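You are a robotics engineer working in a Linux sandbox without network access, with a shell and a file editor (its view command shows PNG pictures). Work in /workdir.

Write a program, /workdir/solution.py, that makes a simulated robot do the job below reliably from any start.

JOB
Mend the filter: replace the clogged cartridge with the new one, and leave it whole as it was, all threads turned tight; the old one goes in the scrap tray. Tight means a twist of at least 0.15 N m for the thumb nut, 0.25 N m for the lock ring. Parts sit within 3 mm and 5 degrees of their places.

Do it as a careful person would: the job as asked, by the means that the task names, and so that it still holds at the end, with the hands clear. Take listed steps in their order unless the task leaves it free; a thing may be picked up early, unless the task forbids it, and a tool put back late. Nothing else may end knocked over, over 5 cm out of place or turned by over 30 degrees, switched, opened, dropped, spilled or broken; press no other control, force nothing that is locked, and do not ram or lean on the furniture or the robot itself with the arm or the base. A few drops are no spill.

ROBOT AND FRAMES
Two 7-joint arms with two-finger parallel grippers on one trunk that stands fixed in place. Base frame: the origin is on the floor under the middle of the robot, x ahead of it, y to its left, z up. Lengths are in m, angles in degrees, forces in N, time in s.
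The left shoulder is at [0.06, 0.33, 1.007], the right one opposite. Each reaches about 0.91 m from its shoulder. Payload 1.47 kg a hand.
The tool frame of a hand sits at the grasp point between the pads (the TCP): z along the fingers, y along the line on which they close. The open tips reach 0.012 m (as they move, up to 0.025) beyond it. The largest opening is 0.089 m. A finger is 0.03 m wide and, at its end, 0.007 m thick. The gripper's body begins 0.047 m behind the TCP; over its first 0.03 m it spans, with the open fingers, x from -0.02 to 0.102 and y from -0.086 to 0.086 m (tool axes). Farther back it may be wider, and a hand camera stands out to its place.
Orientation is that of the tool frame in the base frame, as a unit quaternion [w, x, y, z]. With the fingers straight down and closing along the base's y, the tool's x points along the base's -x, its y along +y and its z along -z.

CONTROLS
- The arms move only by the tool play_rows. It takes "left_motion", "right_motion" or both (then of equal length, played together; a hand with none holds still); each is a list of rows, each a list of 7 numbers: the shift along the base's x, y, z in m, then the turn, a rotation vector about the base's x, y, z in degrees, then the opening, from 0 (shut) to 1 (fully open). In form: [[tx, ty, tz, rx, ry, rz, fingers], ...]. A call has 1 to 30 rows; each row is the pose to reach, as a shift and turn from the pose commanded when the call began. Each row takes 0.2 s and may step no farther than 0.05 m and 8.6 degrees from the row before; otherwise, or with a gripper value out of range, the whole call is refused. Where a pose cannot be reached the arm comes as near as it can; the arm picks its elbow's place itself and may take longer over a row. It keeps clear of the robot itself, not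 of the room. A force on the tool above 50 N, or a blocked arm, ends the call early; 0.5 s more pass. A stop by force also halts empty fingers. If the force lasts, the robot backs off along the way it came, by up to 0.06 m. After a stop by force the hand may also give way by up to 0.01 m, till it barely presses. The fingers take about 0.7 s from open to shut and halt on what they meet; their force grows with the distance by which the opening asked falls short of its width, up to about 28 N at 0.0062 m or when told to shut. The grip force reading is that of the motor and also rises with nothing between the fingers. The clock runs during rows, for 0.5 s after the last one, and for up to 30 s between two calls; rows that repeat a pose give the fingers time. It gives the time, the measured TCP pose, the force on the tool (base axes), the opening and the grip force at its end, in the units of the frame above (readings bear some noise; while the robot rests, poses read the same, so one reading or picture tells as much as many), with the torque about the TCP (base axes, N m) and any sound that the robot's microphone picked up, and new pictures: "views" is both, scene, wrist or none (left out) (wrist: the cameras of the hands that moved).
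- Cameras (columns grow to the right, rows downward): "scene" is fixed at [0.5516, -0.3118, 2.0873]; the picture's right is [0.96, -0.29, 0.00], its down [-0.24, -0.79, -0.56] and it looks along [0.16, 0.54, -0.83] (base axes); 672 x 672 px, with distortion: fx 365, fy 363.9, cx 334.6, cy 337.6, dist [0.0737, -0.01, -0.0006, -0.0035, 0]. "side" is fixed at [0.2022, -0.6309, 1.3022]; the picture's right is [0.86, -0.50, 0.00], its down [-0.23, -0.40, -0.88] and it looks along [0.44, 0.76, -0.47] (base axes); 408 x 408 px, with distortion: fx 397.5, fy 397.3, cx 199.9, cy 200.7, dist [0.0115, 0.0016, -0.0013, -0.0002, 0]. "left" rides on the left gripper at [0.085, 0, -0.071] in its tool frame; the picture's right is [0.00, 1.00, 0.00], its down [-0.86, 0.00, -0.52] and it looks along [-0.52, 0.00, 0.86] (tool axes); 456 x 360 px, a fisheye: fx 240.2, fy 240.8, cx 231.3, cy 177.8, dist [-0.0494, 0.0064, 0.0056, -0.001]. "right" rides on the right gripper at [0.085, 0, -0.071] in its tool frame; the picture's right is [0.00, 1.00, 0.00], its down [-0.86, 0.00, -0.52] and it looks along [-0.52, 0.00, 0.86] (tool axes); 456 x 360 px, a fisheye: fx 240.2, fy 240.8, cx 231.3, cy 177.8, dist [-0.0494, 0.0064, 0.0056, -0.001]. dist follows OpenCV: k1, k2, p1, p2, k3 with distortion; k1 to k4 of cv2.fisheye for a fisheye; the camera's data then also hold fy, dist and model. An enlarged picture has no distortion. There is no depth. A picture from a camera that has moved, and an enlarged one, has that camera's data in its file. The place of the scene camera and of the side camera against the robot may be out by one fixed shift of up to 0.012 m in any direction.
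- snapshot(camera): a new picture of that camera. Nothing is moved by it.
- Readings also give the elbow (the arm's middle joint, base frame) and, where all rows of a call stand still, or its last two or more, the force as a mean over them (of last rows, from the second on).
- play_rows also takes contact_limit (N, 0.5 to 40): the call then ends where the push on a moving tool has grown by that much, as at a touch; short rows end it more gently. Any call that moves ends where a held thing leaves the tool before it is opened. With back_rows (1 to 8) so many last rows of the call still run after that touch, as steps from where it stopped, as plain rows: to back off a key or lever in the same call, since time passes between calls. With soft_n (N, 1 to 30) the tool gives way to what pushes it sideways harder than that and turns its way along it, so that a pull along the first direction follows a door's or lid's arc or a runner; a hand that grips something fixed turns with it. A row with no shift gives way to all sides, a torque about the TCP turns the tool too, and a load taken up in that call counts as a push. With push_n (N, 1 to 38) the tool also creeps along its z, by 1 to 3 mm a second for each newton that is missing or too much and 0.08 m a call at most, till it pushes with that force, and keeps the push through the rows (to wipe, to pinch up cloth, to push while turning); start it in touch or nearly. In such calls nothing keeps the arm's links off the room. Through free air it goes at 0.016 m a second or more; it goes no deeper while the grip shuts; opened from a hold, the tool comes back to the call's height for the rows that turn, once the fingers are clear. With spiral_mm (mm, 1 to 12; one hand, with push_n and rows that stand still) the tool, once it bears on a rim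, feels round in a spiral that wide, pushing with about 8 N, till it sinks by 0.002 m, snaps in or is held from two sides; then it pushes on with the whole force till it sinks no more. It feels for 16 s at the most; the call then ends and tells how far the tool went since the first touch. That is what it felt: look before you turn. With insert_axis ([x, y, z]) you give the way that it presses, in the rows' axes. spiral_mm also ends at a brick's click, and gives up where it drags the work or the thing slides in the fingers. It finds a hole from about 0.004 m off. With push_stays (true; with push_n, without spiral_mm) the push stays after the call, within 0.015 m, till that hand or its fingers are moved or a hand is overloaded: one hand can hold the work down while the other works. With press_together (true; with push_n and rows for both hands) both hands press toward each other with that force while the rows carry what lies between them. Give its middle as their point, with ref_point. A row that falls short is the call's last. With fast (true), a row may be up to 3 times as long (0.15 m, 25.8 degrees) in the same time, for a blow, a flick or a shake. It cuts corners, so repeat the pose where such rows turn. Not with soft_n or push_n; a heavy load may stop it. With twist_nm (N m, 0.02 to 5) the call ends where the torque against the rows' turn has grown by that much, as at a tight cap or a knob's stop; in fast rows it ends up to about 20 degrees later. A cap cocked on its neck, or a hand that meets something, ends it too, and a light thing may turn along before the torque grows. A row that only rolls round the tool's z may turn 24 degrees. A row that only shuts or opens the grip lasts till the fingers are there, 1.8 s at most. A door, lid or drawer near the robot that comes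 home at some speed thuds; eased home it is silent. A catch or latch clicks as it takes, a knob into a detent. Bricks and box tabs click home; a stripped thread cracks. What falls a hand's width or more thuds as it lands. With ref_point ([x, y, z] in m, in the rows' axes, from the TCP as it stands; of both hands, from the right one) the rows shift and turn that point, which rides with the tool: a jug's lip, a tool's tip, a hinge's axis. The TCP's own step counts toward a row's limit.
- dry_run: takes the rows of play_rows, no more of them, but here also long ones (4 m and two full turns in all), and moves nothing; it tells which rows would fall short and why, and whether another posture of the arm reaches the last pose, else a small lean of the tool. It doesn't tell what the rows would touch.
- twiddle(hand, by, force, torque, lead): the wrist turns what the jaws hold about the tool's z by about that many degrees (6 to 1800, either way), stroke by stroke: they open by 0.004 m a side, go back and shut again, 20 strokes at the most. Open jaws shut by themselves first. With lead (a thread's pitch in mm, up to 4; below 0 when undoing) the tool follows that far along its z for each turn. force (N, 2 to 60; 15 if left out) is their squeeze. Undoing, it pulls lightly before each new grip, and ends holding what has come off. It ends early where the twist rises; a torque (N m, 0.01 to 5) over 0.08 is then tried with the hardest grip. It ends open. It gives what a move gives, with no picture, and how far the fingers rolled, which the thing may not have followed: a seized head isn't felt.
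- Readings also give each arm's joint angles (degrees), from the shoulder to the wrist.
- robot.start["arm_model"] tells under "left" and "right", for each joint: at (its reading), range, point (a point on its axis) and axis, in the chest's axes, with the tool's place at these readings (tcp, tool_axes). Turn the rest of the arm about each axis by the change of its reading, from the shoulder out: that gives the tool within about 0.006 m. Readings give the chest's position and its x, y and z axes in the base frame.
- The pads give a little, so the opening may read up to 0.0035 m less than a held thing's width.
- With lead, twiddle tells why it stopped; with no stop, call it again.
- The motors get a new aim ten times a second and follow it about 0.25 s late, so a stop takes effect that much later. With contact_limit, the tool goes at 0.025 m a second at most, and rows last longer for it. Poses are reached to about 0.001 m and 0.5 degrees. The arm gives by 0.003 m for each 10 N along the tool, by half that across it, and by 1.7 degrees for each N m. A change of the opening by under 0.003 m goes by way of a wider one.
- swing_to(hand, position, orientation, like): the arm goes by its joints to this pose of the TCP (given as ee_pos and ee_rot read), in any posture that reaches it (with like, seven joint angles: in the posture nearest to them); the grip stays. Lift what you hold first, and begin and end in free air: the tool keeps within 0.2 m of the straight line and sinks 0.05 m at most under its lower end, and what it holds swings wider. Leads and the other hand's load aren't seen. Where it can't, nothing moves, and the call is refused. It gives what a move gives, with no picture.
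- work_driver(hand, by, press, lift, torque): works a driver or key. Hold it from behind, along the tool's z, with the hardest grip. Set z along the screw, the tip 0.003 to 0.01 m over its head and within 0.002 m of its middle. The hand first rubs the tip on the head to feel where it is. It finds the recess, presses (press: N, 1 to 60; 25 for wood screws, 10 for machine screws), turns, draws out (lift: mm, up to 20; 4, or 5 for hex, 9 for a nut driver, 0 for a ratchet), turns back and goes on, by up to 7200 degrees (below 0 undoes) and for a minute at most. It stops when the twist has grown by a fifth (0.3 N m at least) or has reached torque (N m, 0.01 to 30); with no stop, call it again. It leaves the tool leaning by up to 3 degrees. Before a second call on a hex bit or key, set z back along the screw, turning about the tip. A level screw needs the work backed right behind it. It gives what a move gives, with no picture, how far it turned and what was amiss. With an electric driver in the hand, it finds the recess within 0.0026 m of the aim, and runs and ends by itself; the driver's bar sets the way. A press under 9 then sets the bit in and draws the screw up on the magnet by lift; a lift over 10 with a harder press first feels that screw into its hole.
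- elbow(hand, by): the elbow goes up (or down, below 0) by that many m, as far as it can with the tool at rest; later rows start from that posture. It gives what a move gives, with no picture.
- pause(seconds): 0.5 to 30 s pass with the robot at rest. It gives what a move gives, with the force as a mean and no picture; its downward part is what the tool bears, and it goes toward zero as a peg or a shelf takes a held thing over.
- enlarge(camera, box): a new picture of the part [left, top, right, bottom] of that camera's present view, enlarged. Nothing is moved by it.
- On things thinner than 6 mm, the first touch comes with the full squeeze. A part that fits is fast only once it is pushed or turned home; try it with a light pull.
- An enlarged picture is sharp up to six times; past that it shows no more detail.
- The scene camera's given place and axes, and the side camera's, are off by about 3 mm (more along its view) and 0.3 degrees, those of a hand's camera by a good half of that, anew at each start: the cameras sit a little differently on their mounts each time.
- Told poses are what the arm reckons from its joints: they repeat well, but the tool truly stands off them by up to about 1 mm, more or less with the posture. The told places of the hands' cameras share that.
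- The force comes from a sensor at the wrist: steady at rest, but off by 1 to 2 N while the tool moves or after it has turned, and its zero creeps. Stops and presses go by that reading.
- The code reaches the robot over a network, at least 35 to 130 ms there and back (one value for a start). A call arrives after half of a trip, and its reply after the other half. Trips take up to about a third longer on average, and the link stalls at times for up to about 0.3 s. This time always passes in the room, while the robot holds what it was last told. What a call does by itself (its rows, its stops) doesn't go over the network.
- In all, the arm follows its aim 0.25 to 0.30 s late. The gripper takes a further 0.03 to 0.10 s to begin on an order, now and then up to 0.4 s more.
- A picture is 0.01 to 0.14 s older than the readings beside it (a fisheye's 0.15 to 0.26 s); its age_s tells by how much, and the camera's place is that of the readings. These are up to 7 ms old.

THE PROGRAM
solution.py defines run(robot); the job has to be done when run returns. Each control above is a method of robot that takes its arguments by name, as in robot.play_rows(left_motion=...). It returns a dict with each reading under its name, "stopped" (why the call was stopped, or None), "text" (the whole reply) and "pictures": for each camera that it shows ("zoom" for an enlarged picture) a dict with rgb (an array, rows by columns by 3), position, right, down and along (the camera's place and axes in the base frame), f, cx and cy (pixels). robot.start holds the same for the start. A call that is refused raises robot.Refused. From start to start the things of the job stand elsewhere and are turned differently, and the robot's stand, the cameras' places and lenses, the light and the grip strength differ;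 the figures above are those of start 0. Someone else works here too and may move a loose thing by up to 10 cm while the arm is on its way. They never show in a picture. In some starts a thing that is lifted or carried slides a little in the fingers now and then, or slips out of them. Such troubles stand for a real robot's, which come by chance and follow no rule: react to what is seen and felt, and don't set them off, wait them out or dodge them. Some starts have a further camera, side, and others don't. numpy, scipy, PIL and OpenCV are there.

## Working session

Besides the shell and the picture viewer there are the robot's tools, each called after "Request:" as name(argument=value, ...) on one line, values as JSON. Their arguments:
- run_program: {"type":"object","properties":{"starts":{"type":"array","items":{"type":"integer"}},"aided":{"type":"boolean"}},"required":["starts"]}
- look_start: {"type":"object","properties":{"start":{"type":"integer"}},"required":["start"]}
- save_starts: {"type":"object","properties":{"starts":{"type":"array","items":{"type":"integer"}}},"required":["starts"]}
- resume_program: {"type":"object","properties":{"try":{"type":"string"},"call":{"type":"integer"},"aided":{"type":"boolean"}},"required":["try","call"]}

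Start 0 reads:
t: 0.0
left_ee_pos: [0.3492, 0.1774, 1.1442]
left_ee_rot: [0.0, 0.0, 1.0, 0.001]
left_contact_force: [0.0, 0.0, 0.0]
left_wrist_torque: [0.0, 0.0, 0.0]
left_gripper_width: 0.0888
left_finger_force: 0.0
left_joint angles: [60.1, -29.8, -21.9, 112.9, -10.8, 95.1, -140.1]
left_elbow: [0.025, 0.4289, 1.285]
right_ee_pos: [0.3668, -0.1372, 1.1141]
right_ee_rot: [-0.001, 0.0, 1.0, 0.0]
right_contact_force: [0.0, 0.0, 0.0]
right_wrist_torque: [0.0, 0.0, 0.0]
right_gripper_width: 0.0888
right_finger_force: 0.1
right_joint angles: [61.2, -23.9, -22.2, 114.0, -8.7, 88.3, -139.0]
right_elbow: [0.042, -0.404, 1.295]
chest position: [0.0001, 0.0, 1.0069]
chest axes: [[1.0, 0.0, 0.0], [0.0, 1.0, 0.0], [0.0, 0.0, 1.0]]
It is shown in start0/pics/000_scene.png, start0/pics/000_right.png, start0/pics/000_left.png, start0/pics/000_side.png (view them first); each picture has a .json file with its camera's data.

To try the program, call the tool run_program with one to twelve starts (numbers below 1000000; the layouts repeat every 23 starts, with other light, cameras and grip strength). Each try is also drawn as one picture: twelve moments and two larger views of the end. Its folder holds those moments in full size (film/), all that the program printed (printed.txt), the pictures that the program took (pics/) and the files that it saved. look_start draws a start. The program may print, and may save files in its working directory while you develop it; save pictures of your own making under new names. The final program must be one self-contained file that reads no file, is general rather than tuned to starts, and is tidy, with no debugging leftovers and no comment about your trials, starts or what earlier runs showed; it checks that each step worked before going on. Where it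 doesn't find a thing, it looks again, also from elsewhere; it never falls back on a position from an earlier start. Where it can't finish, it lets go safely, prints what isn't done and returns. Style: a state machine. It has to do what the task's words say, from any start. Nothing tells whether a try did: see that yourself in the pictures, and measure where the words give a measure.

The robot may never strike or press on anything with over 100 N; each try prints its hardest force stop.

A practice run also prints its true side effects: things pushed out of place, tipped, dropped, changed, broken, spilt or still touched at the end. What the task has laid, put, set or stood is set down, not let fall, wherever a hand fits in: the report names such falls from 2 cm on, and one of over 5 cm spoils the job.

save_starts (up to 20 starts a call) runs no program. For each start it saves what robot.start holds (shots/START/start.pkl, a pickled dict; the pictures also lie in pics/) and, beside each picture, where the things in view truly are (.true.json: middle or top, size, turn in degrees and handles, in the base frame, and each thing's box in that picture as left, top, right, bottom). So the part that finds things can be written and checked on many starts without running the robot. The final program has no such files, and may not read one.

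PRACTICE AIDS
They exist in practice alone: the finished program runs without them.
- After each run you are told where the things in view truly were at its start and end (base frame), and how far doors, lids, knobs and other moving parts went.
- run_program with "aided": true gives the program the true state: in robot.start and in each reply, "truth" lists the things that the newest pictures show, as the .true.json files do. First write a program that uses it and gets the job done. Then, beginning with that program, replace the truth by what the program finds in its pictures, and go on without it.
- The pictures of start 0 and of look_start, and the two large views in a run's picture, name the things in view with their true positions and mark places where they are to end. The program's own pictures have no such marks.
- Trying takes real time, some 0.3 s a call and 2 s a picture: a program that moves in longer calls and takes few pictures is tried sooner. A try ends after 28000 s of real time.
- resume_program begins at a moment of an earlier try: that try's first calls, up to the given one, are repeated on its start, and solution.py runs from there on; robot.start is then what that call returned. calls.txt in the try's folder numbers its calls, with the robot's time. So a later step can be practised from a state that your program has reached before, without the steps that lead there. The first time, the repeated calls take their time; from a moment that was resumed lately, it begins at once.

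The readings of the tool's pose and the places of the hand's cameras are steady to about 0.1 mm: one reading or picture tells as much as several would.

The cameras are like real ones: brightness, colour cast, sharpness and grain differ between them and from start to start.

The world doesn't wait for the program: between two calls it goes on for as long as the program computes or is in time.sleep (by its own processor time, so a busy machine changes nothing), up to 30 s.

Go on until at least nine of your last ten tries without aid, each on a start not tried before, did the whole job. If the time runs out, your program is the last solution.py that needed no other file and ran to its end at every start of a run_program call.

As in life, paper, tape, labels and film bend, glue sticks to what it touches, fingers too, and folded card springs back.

```bash
cd /workdir; ls -laR . | head -50; cat start0/pics/*.json; nproc; free -g; python3 -c "import numpy, scipy, cv2, PIL; print(numpy.__version__, scipy.__version__, cv2.__version__)"
```

```text
.:
total 16
drwxr-xr-x  4 agent agent 4096 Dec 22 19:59 .
drwxr-xr-x 22 root  root  4096 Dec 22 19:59 ..
drwxr-xr-x  2 agent agent 4096 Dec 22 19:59 pics
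drwxr-xr-x  3 agent agent 4096 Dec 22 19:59 start0

./pics:
total 8
drwxr-xr-x 2 agent agent 4096 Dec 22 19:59 .
drwxr-xr-x 4 agent agent 4096 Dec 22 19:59 ..

./start0:
total 12
drwxr-xr-x 3 agent agent 4096 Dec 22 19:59 .
drwxr-xr-x 4 agent agent 4096 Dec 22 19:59 ..
drwxr-xr-x 2 agent agent 4096 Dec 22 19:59 pics

./start0/pics:
total 1332
drwxr-xr-x 2 agent agent   4096 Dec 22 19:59 .
drwxr-xr-x 3 agent agent   4096 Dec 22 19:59 ..
-rw-r--r-- 1 agent agent    272 Jan  1  1970 000_left.json
-rw-r--r-- 1 agent agent 222997 Jan  1  1970 000_left.png
-rw-r--r-- 1 agent agent    269 Jan  1  1970 000_right.json
-rw-r--r-- 1 agent agent 205193 Jan  1  1970 000_right.png
-rw-r--r-- 1 agent agent    277 Jan  1  1970 000_scene.json
-rw-r--r-- 1 agent agent 643893 Jan  1  1970 000_scene.png
-rw-r--r-- 1 agent agent    278 Jan  1  1970 000_side.json
-rw-r--r-- 1 agent agent 254510 Jan  1  1970 000_side.png
{"position": [0.2643, 0.1766, 1.2148], "right": [-0.0007, 1.0, 0.0013], "down": [0.8563, -0.0001, 0.5164], "along": [0.5164, 0.0014, -0.8563], "f": 240.2, "cx": 231.3, "cy": 177.8, "fy": 240.8, "dist": [-0.0494, 0.0064, 0.0056, -0.001], "model": "fisheye", "age_s": 0.207}{"position": [0.2812, -0.1378, 1.1836], "right": [-0.0001, 1.0, 0.0], "down": [0.8568, 0.0001, 0.5156], "along": [0.5156, 0.0001, -0.8568], "f": 240.2, "cx": 231.3, "cy": 177.8, "fy": 240.8, "dist": [-0.0494, 0.0064, 0.0056, -0.001], "model": "fisheye", "age_s": 0.177}{"position": [0.5516, -0.3118, 2.0873], "right": [0.9569, -0.2904, 0.0], "down": [-0.2407, -0.7931, -0.5595], "along": [0.1625, 0.5354, -0.8288], "f": 365.0, "cx": 334.6, "cy": 337.6, "fy": 363.9, "dist": [0.0737, -0.01, -0.0006, -0.0035, 0], "model": "radial", "age_s": 0.083}{"position": [0.2022, -0.6309, 1.3022], "right": [0.8645, -0.5027, 0.0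], "down": [-0.2348, -0.4038, -0.8842], "along": [0.4445, 0.7643, -0.4672], "f": 397.5, "cx": 199.9, "cy": 200.7, "fy": 397.3, "dist": [0.0115, 0.0016, -0.0013, -0.0002, 0], "model": "radial", "age_s": 0.102}2
               total        used        free      shared  buff/cache   available
Mem:               3           0           3           0           0           3
Swap:              0           0           0
2.3.5 1.16.1 4.12.0
```

View /workdir/start0/pics/000_scene.png

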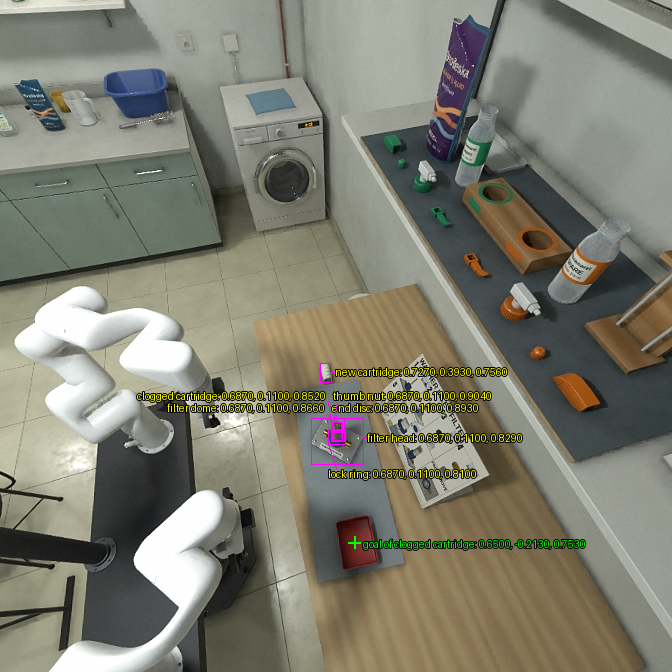

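View /workdir/start0/pics/000_right.png

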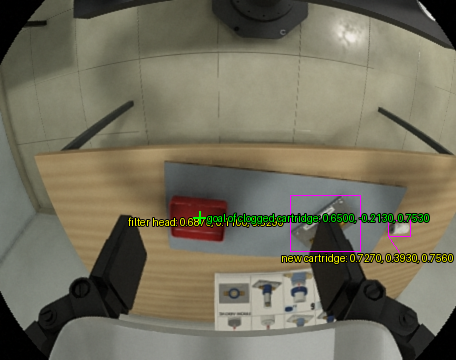

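View /workdir/start0/pics/000_left.png

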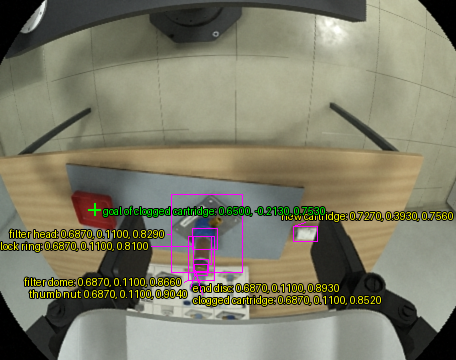

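View /workdir/start0/pics/000_side.png

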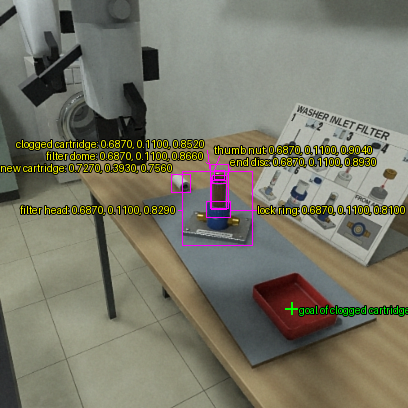

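Request:
save_starts(starts=[0,1,2,3,4,5,6,7,8,9,10,11,12,13,14,15,16,17,18,19])

```text
shots/0: start.pkl, pics/000_scene.true.json, pics/000_right.true.json, pics/000_left.true.json, pics/000_side.true.json
shots/1: start.pkl, pics/000_scene.true.json, pics/000_right.true.json, pics/000_left.true.json, pics/000_side.true.json
shots/2: start.pkl, pics/000_scene.true.json, pics/000_right.true.json, pics/000_left.true.json, pics/000_side.true.json
shots/3: start.pkl, pics/000_scene.true.json, pics/000_right.true.json, pics/000_left.true.json, pics/000_side.true.json
shots/4: start.pkl, pics/000_scene.true.json, pics/000_right.true.json, pics/000_left.true.json, pics/000_side.true.json
shots/5: start.pkl, pics/000_scene.true.json, pics/000_right.true.json, pics/000_left.true.json, pics/000_side.true.json
shots/6: start.pkl, pics/000_scene.true.json, pics/000_right.true.json, pics/000_left.true.json, pics/000_side.true.json
shots/7: start.pkl, pics/000_scene.true.json, pics/000_right.true.json, pics/000_left.true.json, pics/000_side.true.json
shots/8: start.pkl, pics/000_scene.true.json, pics/000_right.true.json, pics/000_left.true.json, pics/000_side.true.json
shots/9: start.pkl, pics/000_scene.true.json, pics/000_right.true.json, pics/000_left.true.json, pics/000_side.true.json
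shots/10: start.pkl, pics/000_scene.true.json, pics/000_right.true.json, pics/000_left.true.json, pics/000_side.true.json
shots/11: start.pkl, pics/000_scene.true.json, pics/000_right.true.json, pics/000_left.true.json, pics/000_side.true.json
shots/12: start.pkl, pics/000_scene.true.json, pics/000_right.true.json, pics/000_left.true.json, pics/000_side.true.json
shots/13: start.pkl, pics/000_scene.true.json, pics/000_right.true.json, pics/000_left.true.json, pics/000_side.true.json
shots/14: start.pkl, pics/000_scene.true.json, pics/000_right.true.json, pics/000_left.true.json, pics/000_side.true.json
shots/15: start.pkl, pics/000_scene.true.json, pics/000_right.true.json, pics/000_left.true.json, pics/000_side.true.json
shots/16: start.pkl, pics/000_scene.true.json, pics/000_right.true.json, pics/000_left.true.json, pics/000_side.true.json
shots/17: start.pkl, pics/000_scene.true.json, pics/000_right.true.json, pics/000_left.true.json, pics/000_side.true.json
shots/18: start.pkl, pics/000_scene.true.json, pics/000_right.true.json, pics/000_left.true.json, pics/000_side.true.json
shots/19: start.pkl, pics/000_scene.true.json, pics/000_right.true.json, pics/000_left.true.json, pics/000_side.true.json
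```

Request:
save_starts(starts=[20,21,22])

```text
shots/20: start.pkl, pics/000_scene.true.json, pics/000_right.true.json, pics/000_left.true.json, pics/000_side.true.json
shots/21: start.pkl, pics/000_scene.true.json, pics/000_right.true.json, pics/000_left.true.json, pics/000_side.true.json
shots/22: start.pkl, pics/000_scene.true.json, pics/000_right.true.json, pics/000_left.true.json, pics/000_side.true.json
```

```bash
cd /workdir; ls shots shots/0 shots/0/pics; cat shots/0/pics/000_scene.true.json; echo; python3 -c "
import pickle
s=pickle.load(open('shots/0/start.pkl','rb'))
for k,v in s.items():
    if k=='pictures':
        for c,p in v.items(): print(c,{a:(b.shape if a=='rgb' else b) for a,b in p.items()})
    else: print(k,v)
"
```

```text
shots:
0
1
10
11
12
13
14
15
16
17
18
19
2
20
21
22
3
4
5
6
7
8
9

shots/0:
pics
start.pkl

shots/0/pics:
000_left.json
000_left.png
000_left.true.json
000_right.json
000_right.png
000_right.true.json
000_scene.json
000_scene.png
000_scene.true.json
000_side.json
000_side.png
000_side.true.json
{"time_s": 0.0, "things": [{"name": "filter head", "centre": [0.687, 0.11, 0.829], "size": [0.16, 0.11, 0.161], "yaw": -45.0, "tilt": 0, "foot_top_z": [0.749, 0.91], "box": [311, 418, 363, 464]}, {"name": "new cartridge", "centre": [0.727, 0.393, 0.756], "size": [0.035, 0.033, 0.072], "yaw": 175.0, "tilt": 90, "foot_top_z": [0.735, 0.778], "box": [320, 363, 331, 382]}, {"name": "end disc", "centre": [0.687, 0.11, 0.893], "size": [0.034, 0.032, 0.01], "yaw": -45.0, "tilt": 0, "foot_top_z": [0.888, 0.898], "box": [332, 422, 342, 432]}, {"name": "filter dome", "centre": [0.687, 0.11, 0.866], "size": [0.051, 0.05, 0.111], "yaw": -45.0, "tilt": 0, "foot_top_z": [0.811, 0.922], "box": [331, 418, 344, 441]}, {"name": "thumb nut", "centre":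 [0.687, 0.11, 0.904], "size": [0.025, 0.025, 0.012], "yaw": -45.0, "tilt": 0, "foot_top_z": [0.898, 0.91], "box": [333, 422, 341, 430]}, {"name": "lock ring", "centre": [0.687, 0.11, 0.81], "size": [0.059, 0.059, 0.019], "yaw": -45.0, "tilt": 0, "foot_top_z": [0.801, 0.82], "box": [328, 429, 345, 444]}, {"name": "clogged cartridge", "centre": [0.687, 0.11, 0.852], "size": [0.035, 0.033, 0.072], "yaw": -45.0, "tilt": 0, "foot_top_z": [0.816, 0.888], "box": [332, 429, 342, 440]}, {"name": "filter scrap", "top": [0.65, -0.213, 0.753], "size": [0.124, 0.104], "yaw": -96.0}]}
stopped None
text t: 0.0
left_ee_pos: [0.3492, 0.1774, 1.1442]
left_ee_rot: [0.0, 0.0, 1.0, 0.001]
left_contact_force: [0.0, 0.0, 0.0]
left_wrist_torque: [0.0, 0.0, 0.0]
left_gripper_width: 0.0888
left_finger_force: 0.0
left_joint angles: [60.1, -29.8, -21.9, 112.9, -10.8, 95.1, -140.1]
left_elbow: [0.025, 0.4289, 1.285]
right_ee_pos: [0.3668, -0.1372, 1.1141]
right_ee_rot: [-0.001, 0.0, 1.0, 0.0]
right_contact_force: [0.0, 0.0, 0.0]
right_wrist_torque: [0.0, 0.0, 0.0]
right_gripper_width: 0.0888
right_finger_force: 0.1
right_joint angles: [61.2, -23.9, -22.2, 114.0, -8.7, 88.3, -139.0]
right_elbow: [0.042, -0.404, 1.295]
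chest position: [0.0001, 0.0, 1.0069]
chest axes: [[1.0, 0.0, 0.0], [0.0, 1.0, 0.0], [0.0, 0.0, 1.0]]
t 0.0
left_ee_pos [0.3492, 0.1774, 1.1442]
left_ee_rot [0.0, 0.0, 1.0, 0.001]
left_contact_force [0.0, 0.0, 0.0]
left_wrist_torque [0.0, 0.0, 0.0]
left_gripper_width 0.0888
left_finger_force 0.0
left_joint angles [60.1, -29.8, -21.9, 112.9, -10.8, 95.1, -140.1]
left_elbow [0.025, 0.4289, 1.285]
right_ee_pos [0.3668, -0.1372, 1.1141]
right_ee_rot [-0.001, 0.0, 1.0, 0.0]
right_contact_force [0.0, 0.0, 0.0]
right_wrist_torque [0.0, 0.0, 0.0]
right_gripper_width 0.0888
right_finger_force 0.1
right_joint angles [61.2, -23.9, -22.2, 114.0, -8.7, 88.3, -139.0]
right_elbow [0.042, -0.404, 1.295]
chest position [0.0001, 0.0, 1.0069]
chest axes [[1.0, 0.0, 0.0], [0.0, 1.0, 0.0], [0.0, 0.0, 1.0]]
scene {'position': array([ 0.5516, -0.3118,  2.0873]), 'right': array([ 0.9569, -0.2904,  0.    ]), 'down': array([-0.2407, -0.7931, -0.5595]), 'along': array([ 0.1625,  0.5354, -0.8288]), 'f': 365.0, 'cx': 334.6, 'cy': 337.6, 'fy': 363.9, 'dist': array([ 0.0737, -0.01  , -0.0006, -0.0035,  0.    ]), 'model': 'radial', 'age_s': 0.083, 'rgb': (672, 672, 3)}
right {'position': array([ 0.2812, -0.1378,  1.1836]), 'right': array([-1.e-04,  1.e+00,  0.e+00]), 'down': array([8.568e-01, 1.000e-04, 5.156e-01]), 'along': array([ 5.156e-01,  1.000e-04, -8.568e-01]), 'f': 240.2, 'cx': 231.3, 'cy': 177.8, 'fy': 240.8, 'dist': array([-0.0494,  0.0064,  0.0056, -0.001 ]), 'model': 'fisheye', 'age_s': 0.177, 'rgb': (360, 456, 3)}
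left {'position': array([0.2643, 0.1766, 1.2148]), 'right': array([-7.0e-04,  1.0e+00,  1.3e-03]), 'down': array([ 8.563e-01, -1.000e-04,  5.164e-01]), 'along': array([ 0.5164,  0.0014, -0.8563]), 'f': 240.2, 'cx': 231.3, 'cy': 177.8, 'fy': 240.8, 'dist': array([-0.0494,  0.0064,  0.0056, -0.001 ]), 'model': 'fisheye', 'age_s': 0.207, 'rgb': (360, 456, 3)}
side {'position': array([ 0.2022, -0.6309,  1.3022]), 'right': array([ 0.8645, -0.5027,  0.    ]), 'down': array([-0.2348, -0.4038, -0.8842]), 'along': array([ 0.4445,  0.7643, -0.4672]), 'f': 397.5, 'cx': 199.9, 'cy': 200.7, 'fy': 397.3, 'dist': array([ 0.0115,  0.0016, -0.0013, -0.0002,  0.    ]), 'model': 'radial', 'age_s': 0.102, 'rgb': (408, 408, 3)}
arm_model {'left': {'at': [60.07, -29.84, -21.86, 112.91, -10.77, 95.08, -140.06], 'range': [[-175.0, 175.0], [-116.0, 118.0], [-175.0, 175.0], [-3.0, 181.0], [-175.0, 175.0], [-95.0, 178.0], [-175.0, 175.0]], 'point': [[0.06, 0.33, 0.0], [0.06, 0.33, 0.0], [-0.0127, 0.4563, 0.2542], [0.0253, 0.4295, 0.2784], [0.2911, 0.2258, 0.3843], [0.2911, 0.2258, 0.3843], [0.3493, 0.1772, 0.2872]], 'axis': [[0.0, 0.0, -1.0], [0.8666, 0.499, 0.0], [0.2483, -0.4312, -0.8674], [0.6431, 0.743, -0.1853], [-0.7639, 0.6393, -0.0876], [0.6418, 0.7669, 0.0009], [0.0001, -0.0013, 1.0]], 'slides': [False, False, False, False, False, False, False], 'tcp': [0.3493, 0.1774, 0.1374], 'tool_axes': [[-1.0, -0.0003, 0.0001], [-0.0003, 1.0, 0.0013], [-0.0001, 0.0013, -1.0]]}, 'right': {'at': [61.15, -23.87, -22.15, 114.04, -8.72, 88.3, -139.01], 'range': [[-175.0, 175.0], [-116.0, 118.0], [-175.0, 175.0], [-3.0, 181.0], [-175.0, 175.0], [-95.0, 178.0], [-175.0, 175.0]], 'point': [[0.06, -0.33, 0.0], [0.06, -0.33, 0.0], [0.0028, -0.4338, 0.2679], [0.0416, -0.4044, 0.2876], [0.3095, -0.1873, 0.3538],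 [0.3095, -0.1873, 0.3538], [0.3667, -0.1374, 0.2568]], 'axis': [[0.0, 0.0, 1.0], [-0.8759, 0.4825, 0.0], [-0.1952, -0.3544, 0.9145], [-0.6448, 0.7489, 0.1526], [0.7544, 0.6557, -0.0302], [-0.656, 0.7548, 0.0011], [-0.0012, 0.0004, -1.0]], 'slides': [False, False, False, False, False, False, False], 'tcp': [0.3666, -0.1373, 0.107], 'tool_axes': [[-1.0, 0.0, 0.0012], [0.0, 1.0, 0.0004], [-0.0012, 0.0004, -1.0]]}}
```

```bash
cd /workdir; python3 -c "
import json,pickle,numpy as np
for i in range(23):
    d={}
    for c in ['scene','side','left','right']:
        try:
            for t in json.load(open(f'shots/{i}/pics/000_{c}.true.json'))['things']: d.setdefault(t['name'],t)
        except Exception as e: print('no',c)
    s=pickle.load(open(f'shots/{i}/start.pkl','rb'))
    print(i,list(s['pictures']),'L',s['left_ee_pos'],'R',s['right_ee_pos'],s['chest position'],'scene',s['pictures']['scene']['position'], 'side',s['pictures']['side']['position'] if 'side' in s['pictures'] else None)
    for n,t in d.items():
        if n in('filter head','new cartridge','filter scrap') or i<3: print('    ',n,t.get('centre',t.get('top')),t['size'],t['yaw'],t.get('tilt'),t.get('foot_top_z'))
"
```

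```text
0 ['scene', 'right', 'left', 'side'] L [0.3492, 0.1774, 1.1442] R [0.3668, -0.1372, 1.1141] [0.0001, 0.0, 1.0069] scene [ 0.5516 -0.3118  2.0873] side [ 0.2022 -0.6309  1.3022]
     filter head [0.687, 0.11, 0.829] [0.16, 0.11, 0.161] -45.0 0 [0.749, 0.91]
     new cartridge [0.727, 0.393, 0.756] [0.035, 0.033, 0.072] 175.0 90 [0.735, 0.778]
     end disc [0.687, 0.11, 0.893] [0.034, 0.032, 0.01] -45.0 0 [0.888, 0.898]
     filter dome [0.687, 0.11, 0.866] [0.051, 0.05, 0.111] -45.0 0 [0.811, 0.922]
     thumb nut [0.687, 0.11, 0.904] [0.025, 0.025, 0.012] -45.0 0 [0.898, 0.91]
     lock ring [0.687, 0.11, 0.81] [0.059, 0.059, 0.019] -45.0 0 [0.801, 0.82]
     clogged cartridge [0.687, 0.11, 0.852] [0.035, 0.033, 0.072] -45.0 0 [0.816, 0.888]
     filter scrap [0.65, -0.213, 0.753] [0.124, 0.104] -96.0 None None
1 ['scene', 'right', 'left', 'side'] L [0.4471, 0.4051, 1.0672] R [0.3918, 0.0017, 1.1329] [0.0, -0.0001, 1.007] scene [ 0.4186 -0.169   2.0033] side [-0.2484 -0.2802  1.1038]
     filter head [0.651, 0.323, 0.829] [0.16, 0.11, 0.161] -87.0 0 [0.749, 0.91]
     new cartridge [0.655, 0.164, 0.785] [0.035, 0.033, 0.072] -111.0 0 [0.749, 0.821]
     end disc [0.651, 0.323, 0.893] [0.034, 0.032, 0.01] -87.0 0 [0.888, 0.898]
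     filter dome [0.651, 0.323, 0.866] [0.051, 0.05, 0.111] -87.0 0 [0.811, 0.922]
     thumb nut [0.651, 0.323, 0.904] [0.025, 0.025, 0.012] -87.0 0 [0.898, 0.91]
     lock ring [0.651, 0.323, 0.81] [0.059, 0.059, 0.019] -87.0 0 [0.801, 0.82]
     clogged cartridge [0.651, 0.323, 0.852] [0.035, 0.033, 0.072] -87.0 0 [0.816, 0.888]
     filter scrap [0.647, -0.049, 0.753] [0.124, 0.104] -93.0 None None
     filter board [0.66, 0.191, 0.744] [0.64, 0.27, 0.009] -93.0 0 [0.74, 0.749]
2 ['scene', 'right', 'left', 'side'] L [0.36, 0.2925, 1.1489] R [0.3912, -0.0192, 1.1681] [-0.0, 0.0001, 1.007] scene [ 0.4727 -0.1448  2.0157] side [ 0.5553 -0.4876  1.37  ]
     filter head [0.721, 0.27, 0.829] [0.16, 0.11, 0.161] -90.0 0 [0.749, 0.91]
     new cartridge [0.669, 0.421, 0.785] [0.035, 0.033, 0.072] 98.0 0 [0.749, 0.821]
     end disc [0.721, 0.27, 0.893] [0.034, 0.032, 0.01] -90.0 0 [0.888, 0.898]
     filter dome [0.721, 0.27, 0.866] [0.051, 0.05, 0.111] -90.0 0 [0.811, 0.922]
     thumb nut [0.721, 0.27, 0.904] [0.025, 0.025, 0.012] -90.0 0 [0.898, 0.91]
     lock ring [0.721, 0.27, 0.81] [0.059, 0.059, 0.019] -90.0 0 [0.801, 0.82]
     clogged cartridge [0.721, 0.27, 0.852] [0.035, 0.033, 0.072] -90.0 0 [0.816, 0.888]
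     filter scrap [0.757, -0.013, 0.753] [0.124, 0.104] -87.0 None None
3 ['scene', 'right', 'left', 'side'] L [0.3857, 0.2552, 1.0969] R [0.3744, -0.1135, 1.1564] [-0.0001, -0.0001, 1.007] scene [ 0.3757 -1.0045  1.3792] side [-0.9233 -1.3691  1.7065]
     filter head [0.723, 0.149, 0.829] [0.16, 0.11, 0.161] -51.0 0 [0.749, 0.91]
     new cartridge [0.668, 0.277, 0.785] [0.035, 0.033, 0.072] -175.0 0 [0.749, 0.821]
     filter scrap [0.707, -0.202, 0.753] [0.124, 0.104] -88.0 None None
4 ['scene', 'right', 'left', 'side'] L [0.3552, 0.1652, 1.1481] R [0.3816, -0.0881, 1.1715] [0.0, 0.0002, 1.0071] scene [ 0.2966 -0.5788  1.4125] side [ 0.2283 -0.0194  2.2493]
     filter head [0.701, 0.115, 0.829] [0.16, 0.11, 0.161] -100.0 0 [0.749, 0.91]
     new cartridge [0.665, 0.37, 0.785] [0.035, 0.033, 0.072] -143.0 0 [0.749, 0.821]
     filter scrap [0.666, -0.169, 0.753] [0.124, 0.104] -95.0 None None
5 ['scene', 'right', 'left', 'side'] L [0.4105, 0.3634, 1.0821] R [0.4892, -0.0764, 1.1231] [-0.0, -0.0001, 1.0071] scene [ 1.0371 -0.9985  2.2168] side [ 0.5239 -0.5922  1.1451]
     filter head [0.702, 0.219, 0.829] [0.16, 0.11, 0.161] -87.0 0 [0.749, 0.91]
     new cartridge [0.671, 0.366, 0.785] [0.035, 0.033, 0.072] 106.0 0 [0.749, 0.821]
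     filter scrap [0.722, -0.082, 0.753] [0.124, 0.104] -84.0 None None
6 ['scene', 'right', 'left', 'side'] L [0.3421, 0.1898, 1.1669] R [0.3897, -0.038, 1.0954] [-0.0001, -0.0002, 1.0071] scene [ 0.6061 -0.5896  1.3625] side [-0.6881 -1.4291  1.7084]
     filter head [0.645, 0.184, 0.829] [0.16, 0.11, 0.161] -61.0 0 [0.749, 0.91]
     new cartridge [0.609, 0.337, 0.785] [0.035, 0.033, 0.072] 170.0 0 [0.749, 0.821]
     filter scrap [0.694, -0.104, 0.753] [0.124, 0.104] -84.0 None None
7 ['scene', 'right', 'left', 'side'] L [0.3418, 0.1911, 1.1456] R [0.3635, -0.1432, 1.1635] [0.0002, -0.0001, 1.007] scene [ 0.5791 -0.621   2.1963] side [ 0.1706 -0.8168  1.6985]
     filter head [0.682, 0.116, 0.829] [0.16, 0.11, 0.161] -113.0 0 [0.749, 0.91]
     new cartridge [0.824, 0.217, 0.785] [0.035, 0.033, 0.072] -139.0 0 [0.749, 0.821]
     filter scrap [0.723, -0.16, 0.753] [0.124, 0.104] -86.0 None None
8 ['scene', 'right', 'left', 'side'] L [0.3166, 0.2299, 1.172] R [0.3685, -0.133, 1.1681] [0.0002, -0.0, 1.0068] scene [ 0.4174 -0.3863  1.7793] side [ 0.2836 -1.032   2.1356]
     filter head [0.667, 0.122, 0.829] [0.16, 0.11, 0.161] -88.0 0 [0.749, 0.91]
     new cartridge [0.721, 0.459, 0.785] [0.035, 0.033, 0.072] -6.0 0 [0.749, 0.821]
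     filter scrap [0.681, -0.078, 0.753] [0.124, 0.104] -96.0 None None
9 ['scene', 'right', 'left', 'side'] L [0.3656, 0.3571, 1.096] R [0.3849, -0.0749, 1.0745] [0.0, 0.0001, 1.007] scene [0.1922 0.112  2.2247] side [ 0.6496 -0.5624  1.12  ]
     filter head [0.705, 0.248, 0.829] [0.16, 0.11, 0.161] -106.0 0 [0.749, 0.91]
     new cartridge [0.598, 0.39, 0.785] [0.035, 0.033, 0.072] -157.0 0 [0.749, 0.821]
     filter scrap [0.683, 0.036, 0.753] [0.124, 0.104] -89.0 None None
10 ['scene', 'right', 'left', 'side'] L [0.3433, 0.3103, 1.1147] R [0.3863, -0.0662, 1.1234] [-0.0002, -0.0001, 1.0069] scene [-0.0686  0.0162  2.0065] side [-0.2881 -1.0312  1.5652]
     filter head [0.724, 0.284, 0.829] [0.16, 0.11, 0.161] -114.0 0 [0.749, 0.91]
     new cartridge [0.69, 0.444, 0.785] [0.035, 0.033, 0.072] 100.0 0 [0.749, 0.821]
     filter scrap [0.689, -0.044, 0.753] [0.124, 0.104] -94.0 None None
11 ['scene', 'right', 'left', 'side'] L [0.3646, 0.2854, 1.1473] R [0.461, -0.0358, 1.1173] [0.0001, -0.0, 1.0071] scene [-0.3694 -0.6602  2.3265] side [ 0.5686 -0.3409  1.9119]
     filter head [0.671, 0.224, 0.829] [0.16, 0.11, 0.161] -113.0 0 [0.749, 0.91]
     new cartridge [0.706, 0.029, 0.785] [0.035, 0.033, 0.072] -53.0 0 [0.749, 0.821]
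     filter scrap [0.664, -0.12, 0.753] [0.124, 0.104] -95.0 None None
12 ['scene', 'right', 'left', 'side'] L [0.3713, 0.2747, 1.1582] R [0.3766, -0.1084, 1.0821] [-0.0001, -0.0, 1.0071] scene [ 0.3896 -0.4246  2.281 ] side [-1.0632 -0.4804  1.6487]
     filter head [0.65, 0.168, 0.829] [0.16, 0.11, 0.161] -126.0 0 [0.749, 0.91]
     new cartridge [0.716, 0.502, 0.785] [0.035, 0.033, 0.072] -134.0 0 [0.749, 0.821]
     filter scrap [0.666, -0.04, 0.753] [0.124, 0.104] -92.0 None None
13 ['scene', 'right', 'left', 'side'] L [0.3978, 0.2369, 1.1115] R [0.3772, -0.1038, 1.1006] [-0.0, -0.0001, 1.007] scene [ 0.2321 -0.1576  2.1311] side [-0.2997 -1.0555  1.8557]
     filter head [0.674, 0.117, 0.829] [0.16, 0.11, 0.161] -75.0 0 [0.749, 0.91]
     new cartridge [0.804, 0.17, 0.785] [0.035, 0.033, 0.072] 9.0 0 [0.749, 0.821]
     filter scrap [0.666, -0.2, 0.753] [0.124, 0.104] -94.0 None None
14 ['scene', 'right', 'left', 'side'] L [0.352, 0.3008, 1.1319] R [0.3845, -0.0737, 1.1032] [-0.0, -0.0001, 1.007] scene [ 0.206  -0.1736  2.0135] side [ 0.8435 -0.2831  2.0134]
     filter head [0.667, 0.203, 0.829] [0.16, 0.11, 0.161] -82.0 0 [0.749, 0.91]
     new cartridge [0.704, 0.448, 0.785] [0.035, 0.033, 0.072] 42.0 0 [0.749, 0.821]
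     filter scrap [0.647, -0.108, 0.753] [0.124, 0.104] -93.0 None None
15 ['scene', 'right', 'left', 'side'] L [0.3343, 0.2038, 1.1323] R [0.382, -0.0875, 1.0671] [0.0001, -0.0, 1.007] scene [-0.0264  0.2137  2.2307] side [ 1.0841 -0.0251  2.2301]
     filter head [0.713, 0.19, 0.829] [0.16, 0.11, 0.161] -99.0 0 [0.749, 0.91]
     new cartridge [0.693, 0.346, 0.785] [0.035, 0.033, 0.072] 20.0 0 [0.749, 0.821]
     filter scrap [0.769, -0.046, 0.753] [0.124, 0.104] -89.0 None None
16 ['scene', 'right', 'left', 'side'] L [0.4227, 0.4967, 1.0877] R [0.3906, 0.0315, 1.0779] [-0.0, 0.0001, 1.007] scene [0.2387 0.2247 2.2937] side [0.3576 2.7543 2.2942]
     filter head [0.645, 0.366, 0.829] [0.16, 0.11, 0.161] -65.0 0 [0.749, 0.91]
     new cartridge [0.746, 0.223, 0.785] [0.035, 0.033, 0.072] 6.0 0 [0.749, 0.821]
     filter scrap [0.681, 0.004, 0.753] [0.124, 0.104] -89.0 None None
17 ['scene', 'right', 'left', 'side'] L [0.303, 0.6484, 1.0714] R [0.3859, -0.0695, 1.133] [0.0001, -0.0001, 1.007] scene [ 0.3544 -0.3292  1.8882] side [-0.0909  0.1666  2.2175]
     filter head [0.68, 0.162, 0.829] [0.16, 0.11, 0.161] -54.0 0 [0.749, 0.91]
     new cartridge [0.772, 0.351, 0.785] [0.035, 0.033, 0.072] 3.0 0 [0.749, 0.821]
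     filter scrap [0.681, -0.116, 0.753] [0.124, 0.104] -92.0 None None
18 ['scene', 'right', 'left', 'side'] L [0.34, 0.1943, 1.1398] R [0.3694, -0.1306, 1.1433] [0.0001, 0.0, 1.0071] scene [ 0.4471 -1.1425  2.173 ] side [-0.7816 -1.4609  1.7628]
     filter head [0.704, 0.107, 0.829] [0.16, 0.11, 0.161] -112.0 0 [0.749, 0.91]
     new cartridge [0.821, 0.248, 0.785] [0.035, 0.033, 0.072] -165.0 0 [0.749, 0.821]
     filter scrap [0.644, -0.2, 0.753] [0.124, 0.104] -98.0 None None
19 ['scene', 'right', 'left', 'side'] L [0.3878, 0.2524, 1.0875] R [0.3761, -0.1082, 1.1713] [0.0, 0.0001, 1.0069] scene [-0.1267  0.2277  2.202 ] side [-0.212  -1.0464  1.7048]
     filter head [0.62, 0.157, 0.829] [0.16, 0.11, 0.161] -104.0 0 [0.749, 0.91]
     new cartridge [0.747, 0.458, 0.785] [0.035, 0.033, 0.072] -51.0 0 [0.749, 0.821]
     filter scrap [0.677, -0.075, 0.753] [0.124, 0.104] -87.0 None None
20 ['scene', 'right', 'left', 'side'] L [0.3088, 0.2413, 1.1502] R [0.3716, -0.1234, 1.1053] [0.0, 0.0001, 1.0071] scene [ 0.155  -0.2584  1.9697] side [ 0.7986 -0.3885  1.9693]
     filter head [0.701, 0.183, 0.829] [0.16, 0.11, 0.161] -109.0 0 [0.749, 0.91]
     new cartridge [0.775, 0.369, 0.785] [0.035, 0.033, 0.072] -8.0 0 [0.749, 0.821]
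     filter scrap [0.715, -0.17, 0.753] [0.124, 0.104] -91.0 None None
21 ['scene', 'right', 'left', 'side'] L [0.2463, 0.6846, 1.111] R [0.3194, -0.0268, 1.1488] [-0.0, 0.0, 1.0069] scene [0.2063 0.1155 2.2069] side [ 0.3814 -0.8439  1.2651]
     filter head [0.719, 0.28, 0.829] [0.16, 0.11, 0.161] -130.0 0 [0.749, 0.91]
     new cartridge [0.824, 0.408, 0.785] [0.035, 0.033, 0.072] -100.0 0 [0.749, 0.821]
     filter scrap [0.671, 0.095, 0.753] [0.124, 0.104] 70.0 None None
22 ['scene', 'right', 'left', 'side'] L [0.3305, 0.3242, 1.1725] R [0.4603, -0.0486, 1.135] [0.0, -0.0001, 1.0068] scene [ 0.4072 -0.5025  1.5307] side [-0.2752 -0.2148  1.5315]
     filter head [0.629, 0.237, 0.829] [0.16, 0.11, 0.161] -68.0 0 [0.749, 0.91]
     new cartridge [0.666, 0.435, 0.785] [0.035, 0.033, 0.072] -76.0 0 [0.749, 0.821]
     filter scrap [0.644, -0.106, 0.753] [0.124, 0.104] -90.0 None None
```

```bash
cd /workdir; mkdir -p v; python3 -c "
import pickle,numpy as np,cv2
for c,name,sz in [('scene','scene',336),('side','side',336)]:
    ims=[]
    for i in range(24):
        s=pickle.load(open(f'shots/{i%23}/start.pkl','rb'))
        im=s['pictures'][c]['rgb'] if c in s['pictures'] else np.zeros((10,10,3),np.uint8)
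        im=cv2.resize(im,(sz,sz),interpolation=cv2.INTER_AREA)
        cv2.putText(im,str(i),(5,25),0,0.9,(255,0,0),2)
        ims.append(im)
    g=np.vstack([np.hstack(ims[r*6:r*6+6]) for r in range(4)])
    cv2.imwrite(f'v/all_{name}.jpg',g[...,::-1])
"
```

```text
(no output)
```

View /workdir/v/all_scene.jpg

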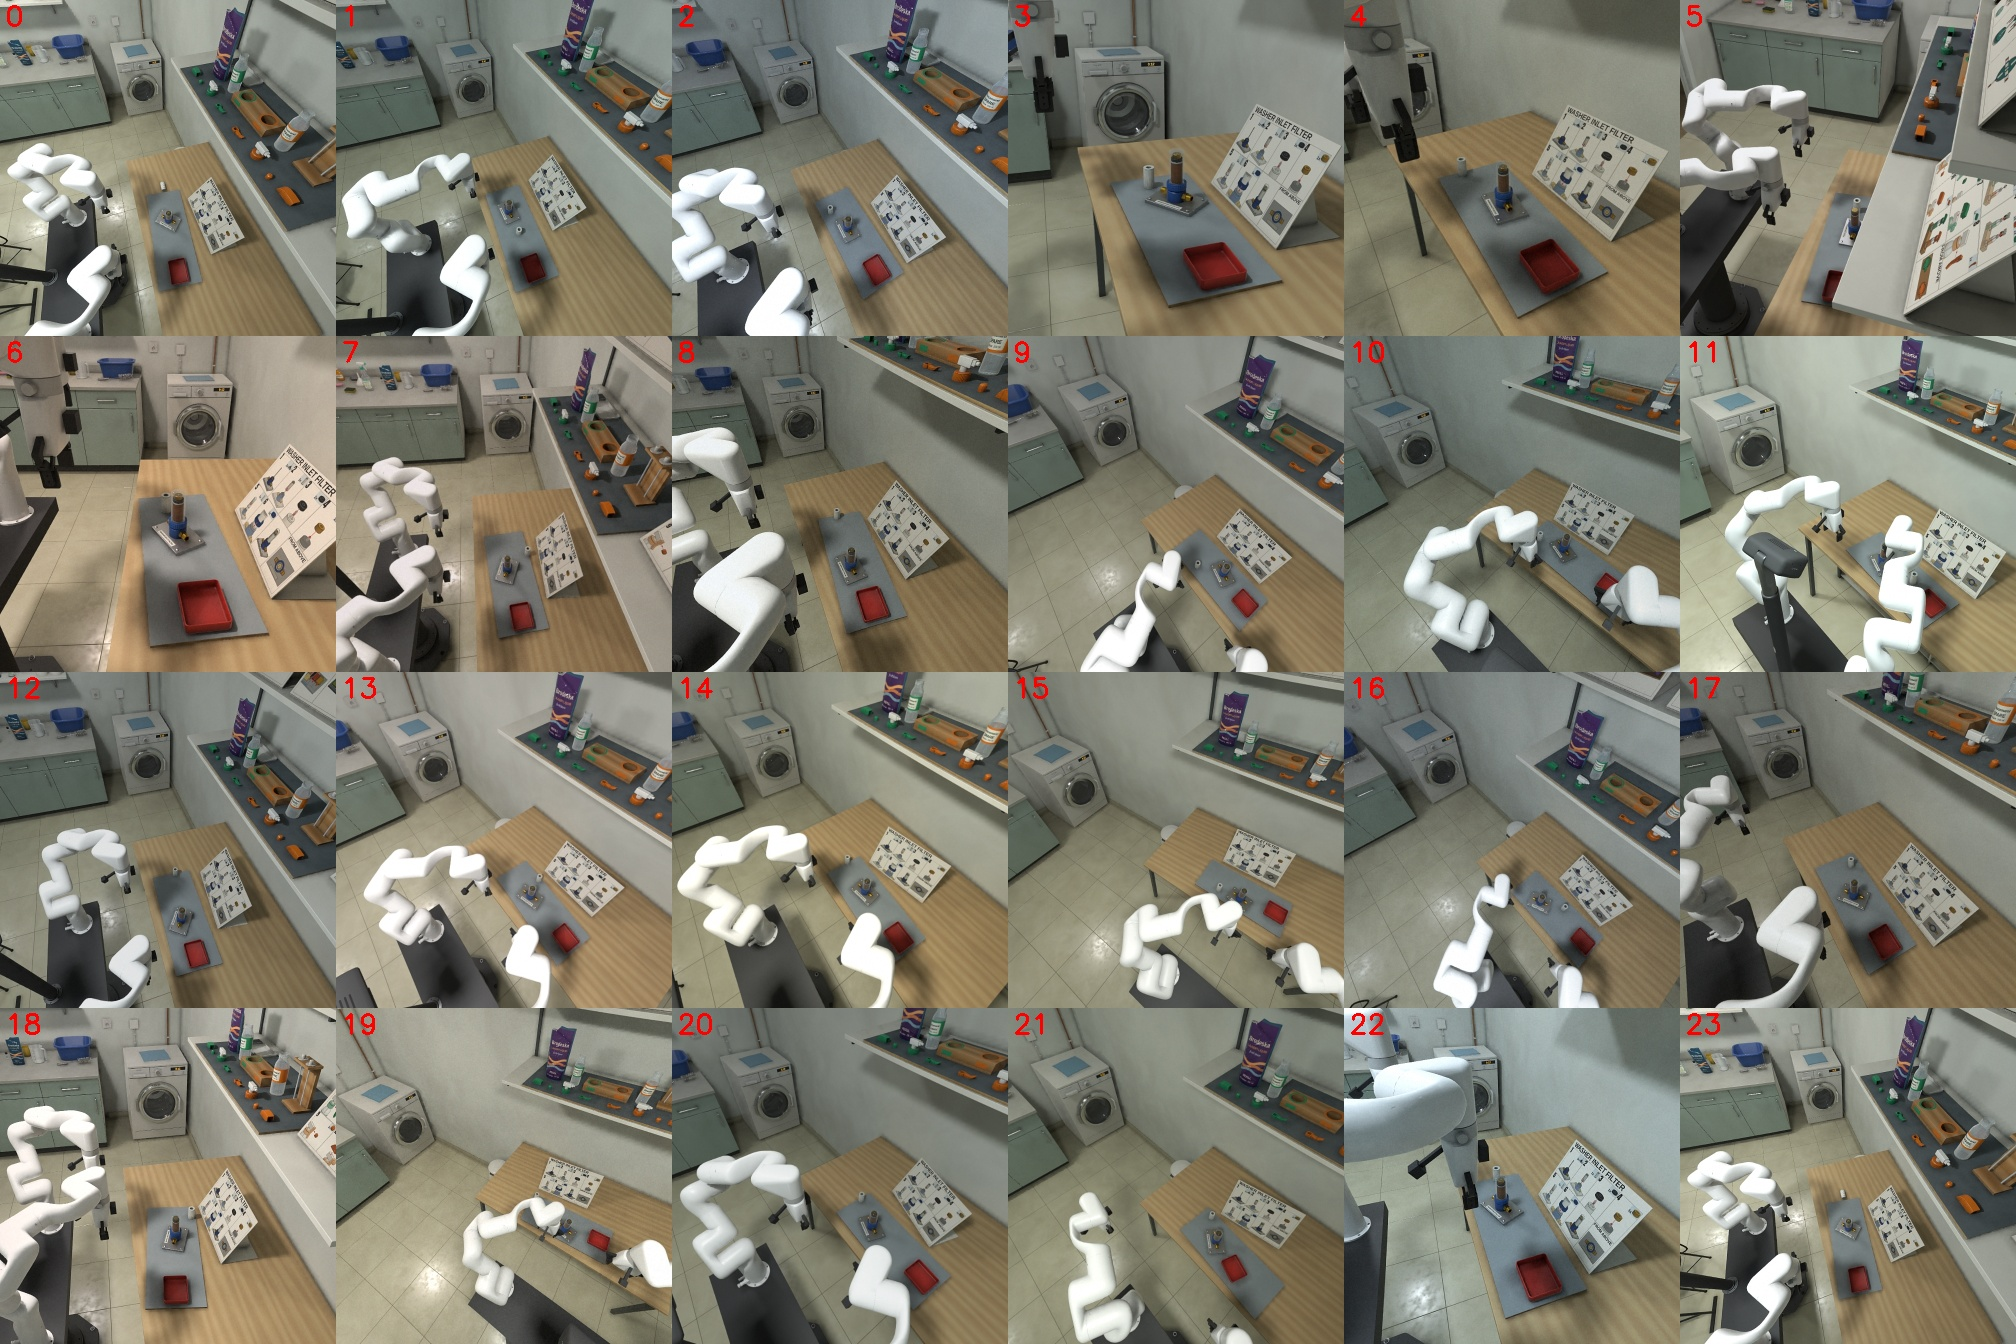

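View /workdir/v/all_side.jpg

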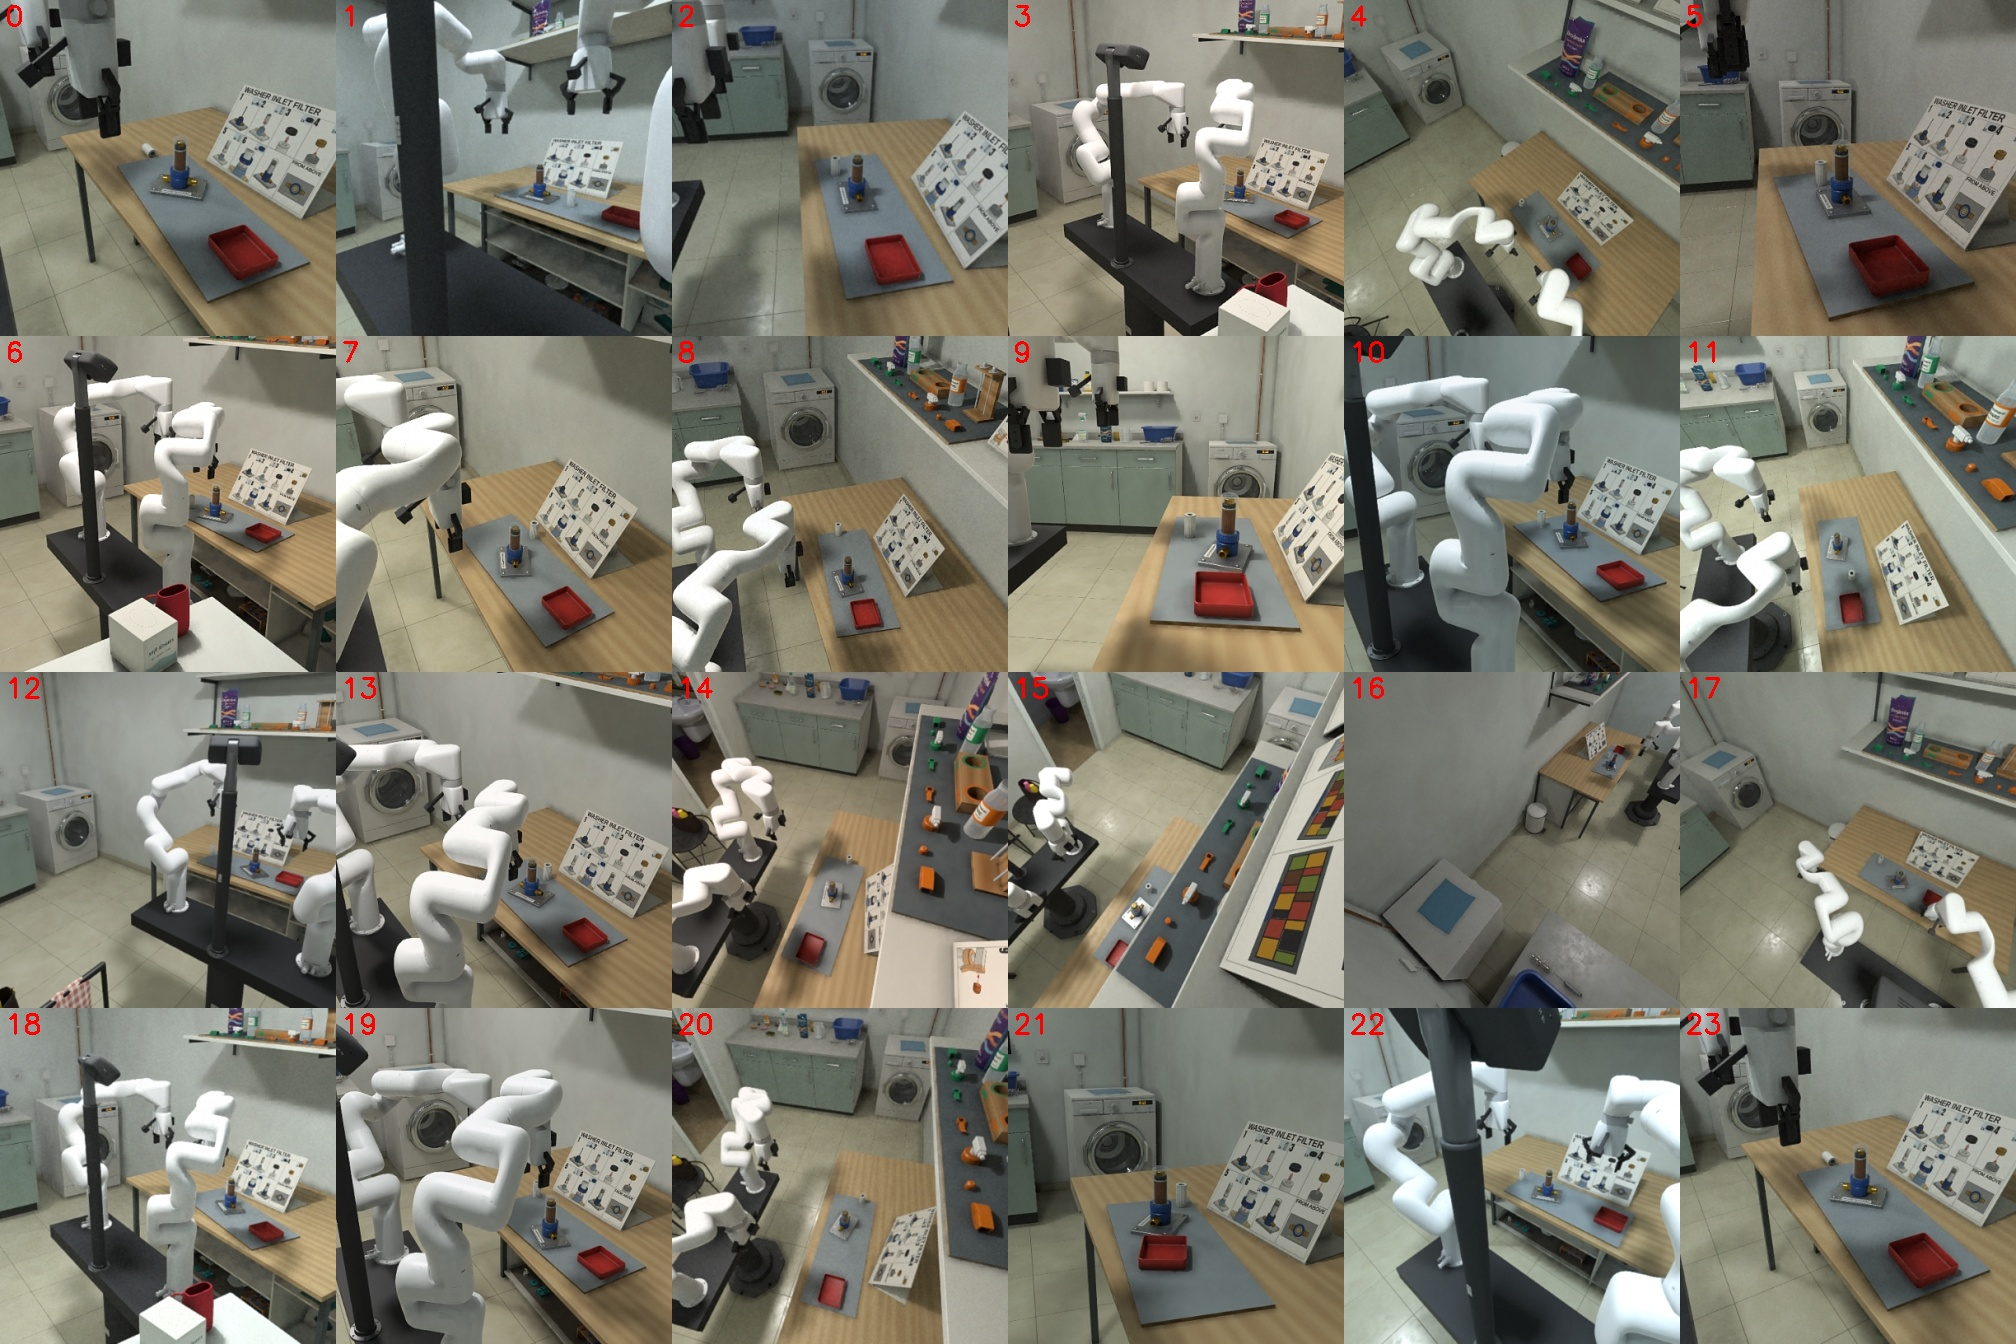

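```bash
cd /workdir; cat > solution.py <<'EOF'
import numpy as np, cv2
def proj(p,P):
    d=np.array(P)-p['position']; x=d@p['right']/(d@p['along']); y=d@p['down']/(d@p['along'])
    return p['cx']+p['f']*x, p['cy']+p['f']*y
def run(robot):
    s=robot.start
    print(s['truth'])
    T={t['name']:t for t in s['truth']} if isinstance(s['truth'],list) else None
    p=s['pictures']['side']
    def z(box,name,cam='side'):
        r=robot.enlarge(camera=cam,box=[int(b) for b in box])
        q=r['pictures']['zoom']
        print(name,{k:(v.shape if k=='rgb' else v) for k,v in q.items()}, r['t'] if 't' in r else None, r['text'])
        cv2.imwrite(name+'.png',q['rgb'][...,::-1])
    z([235,130,408,303],'card')
    u,v=proj(p,T['filter head']['centre'])
    z([u-50,v-50,u+50,v+50],'filter')
    z([u-25,v-45,u+25,v+5],'filter2')
EOF
```

```text
(no output)
```

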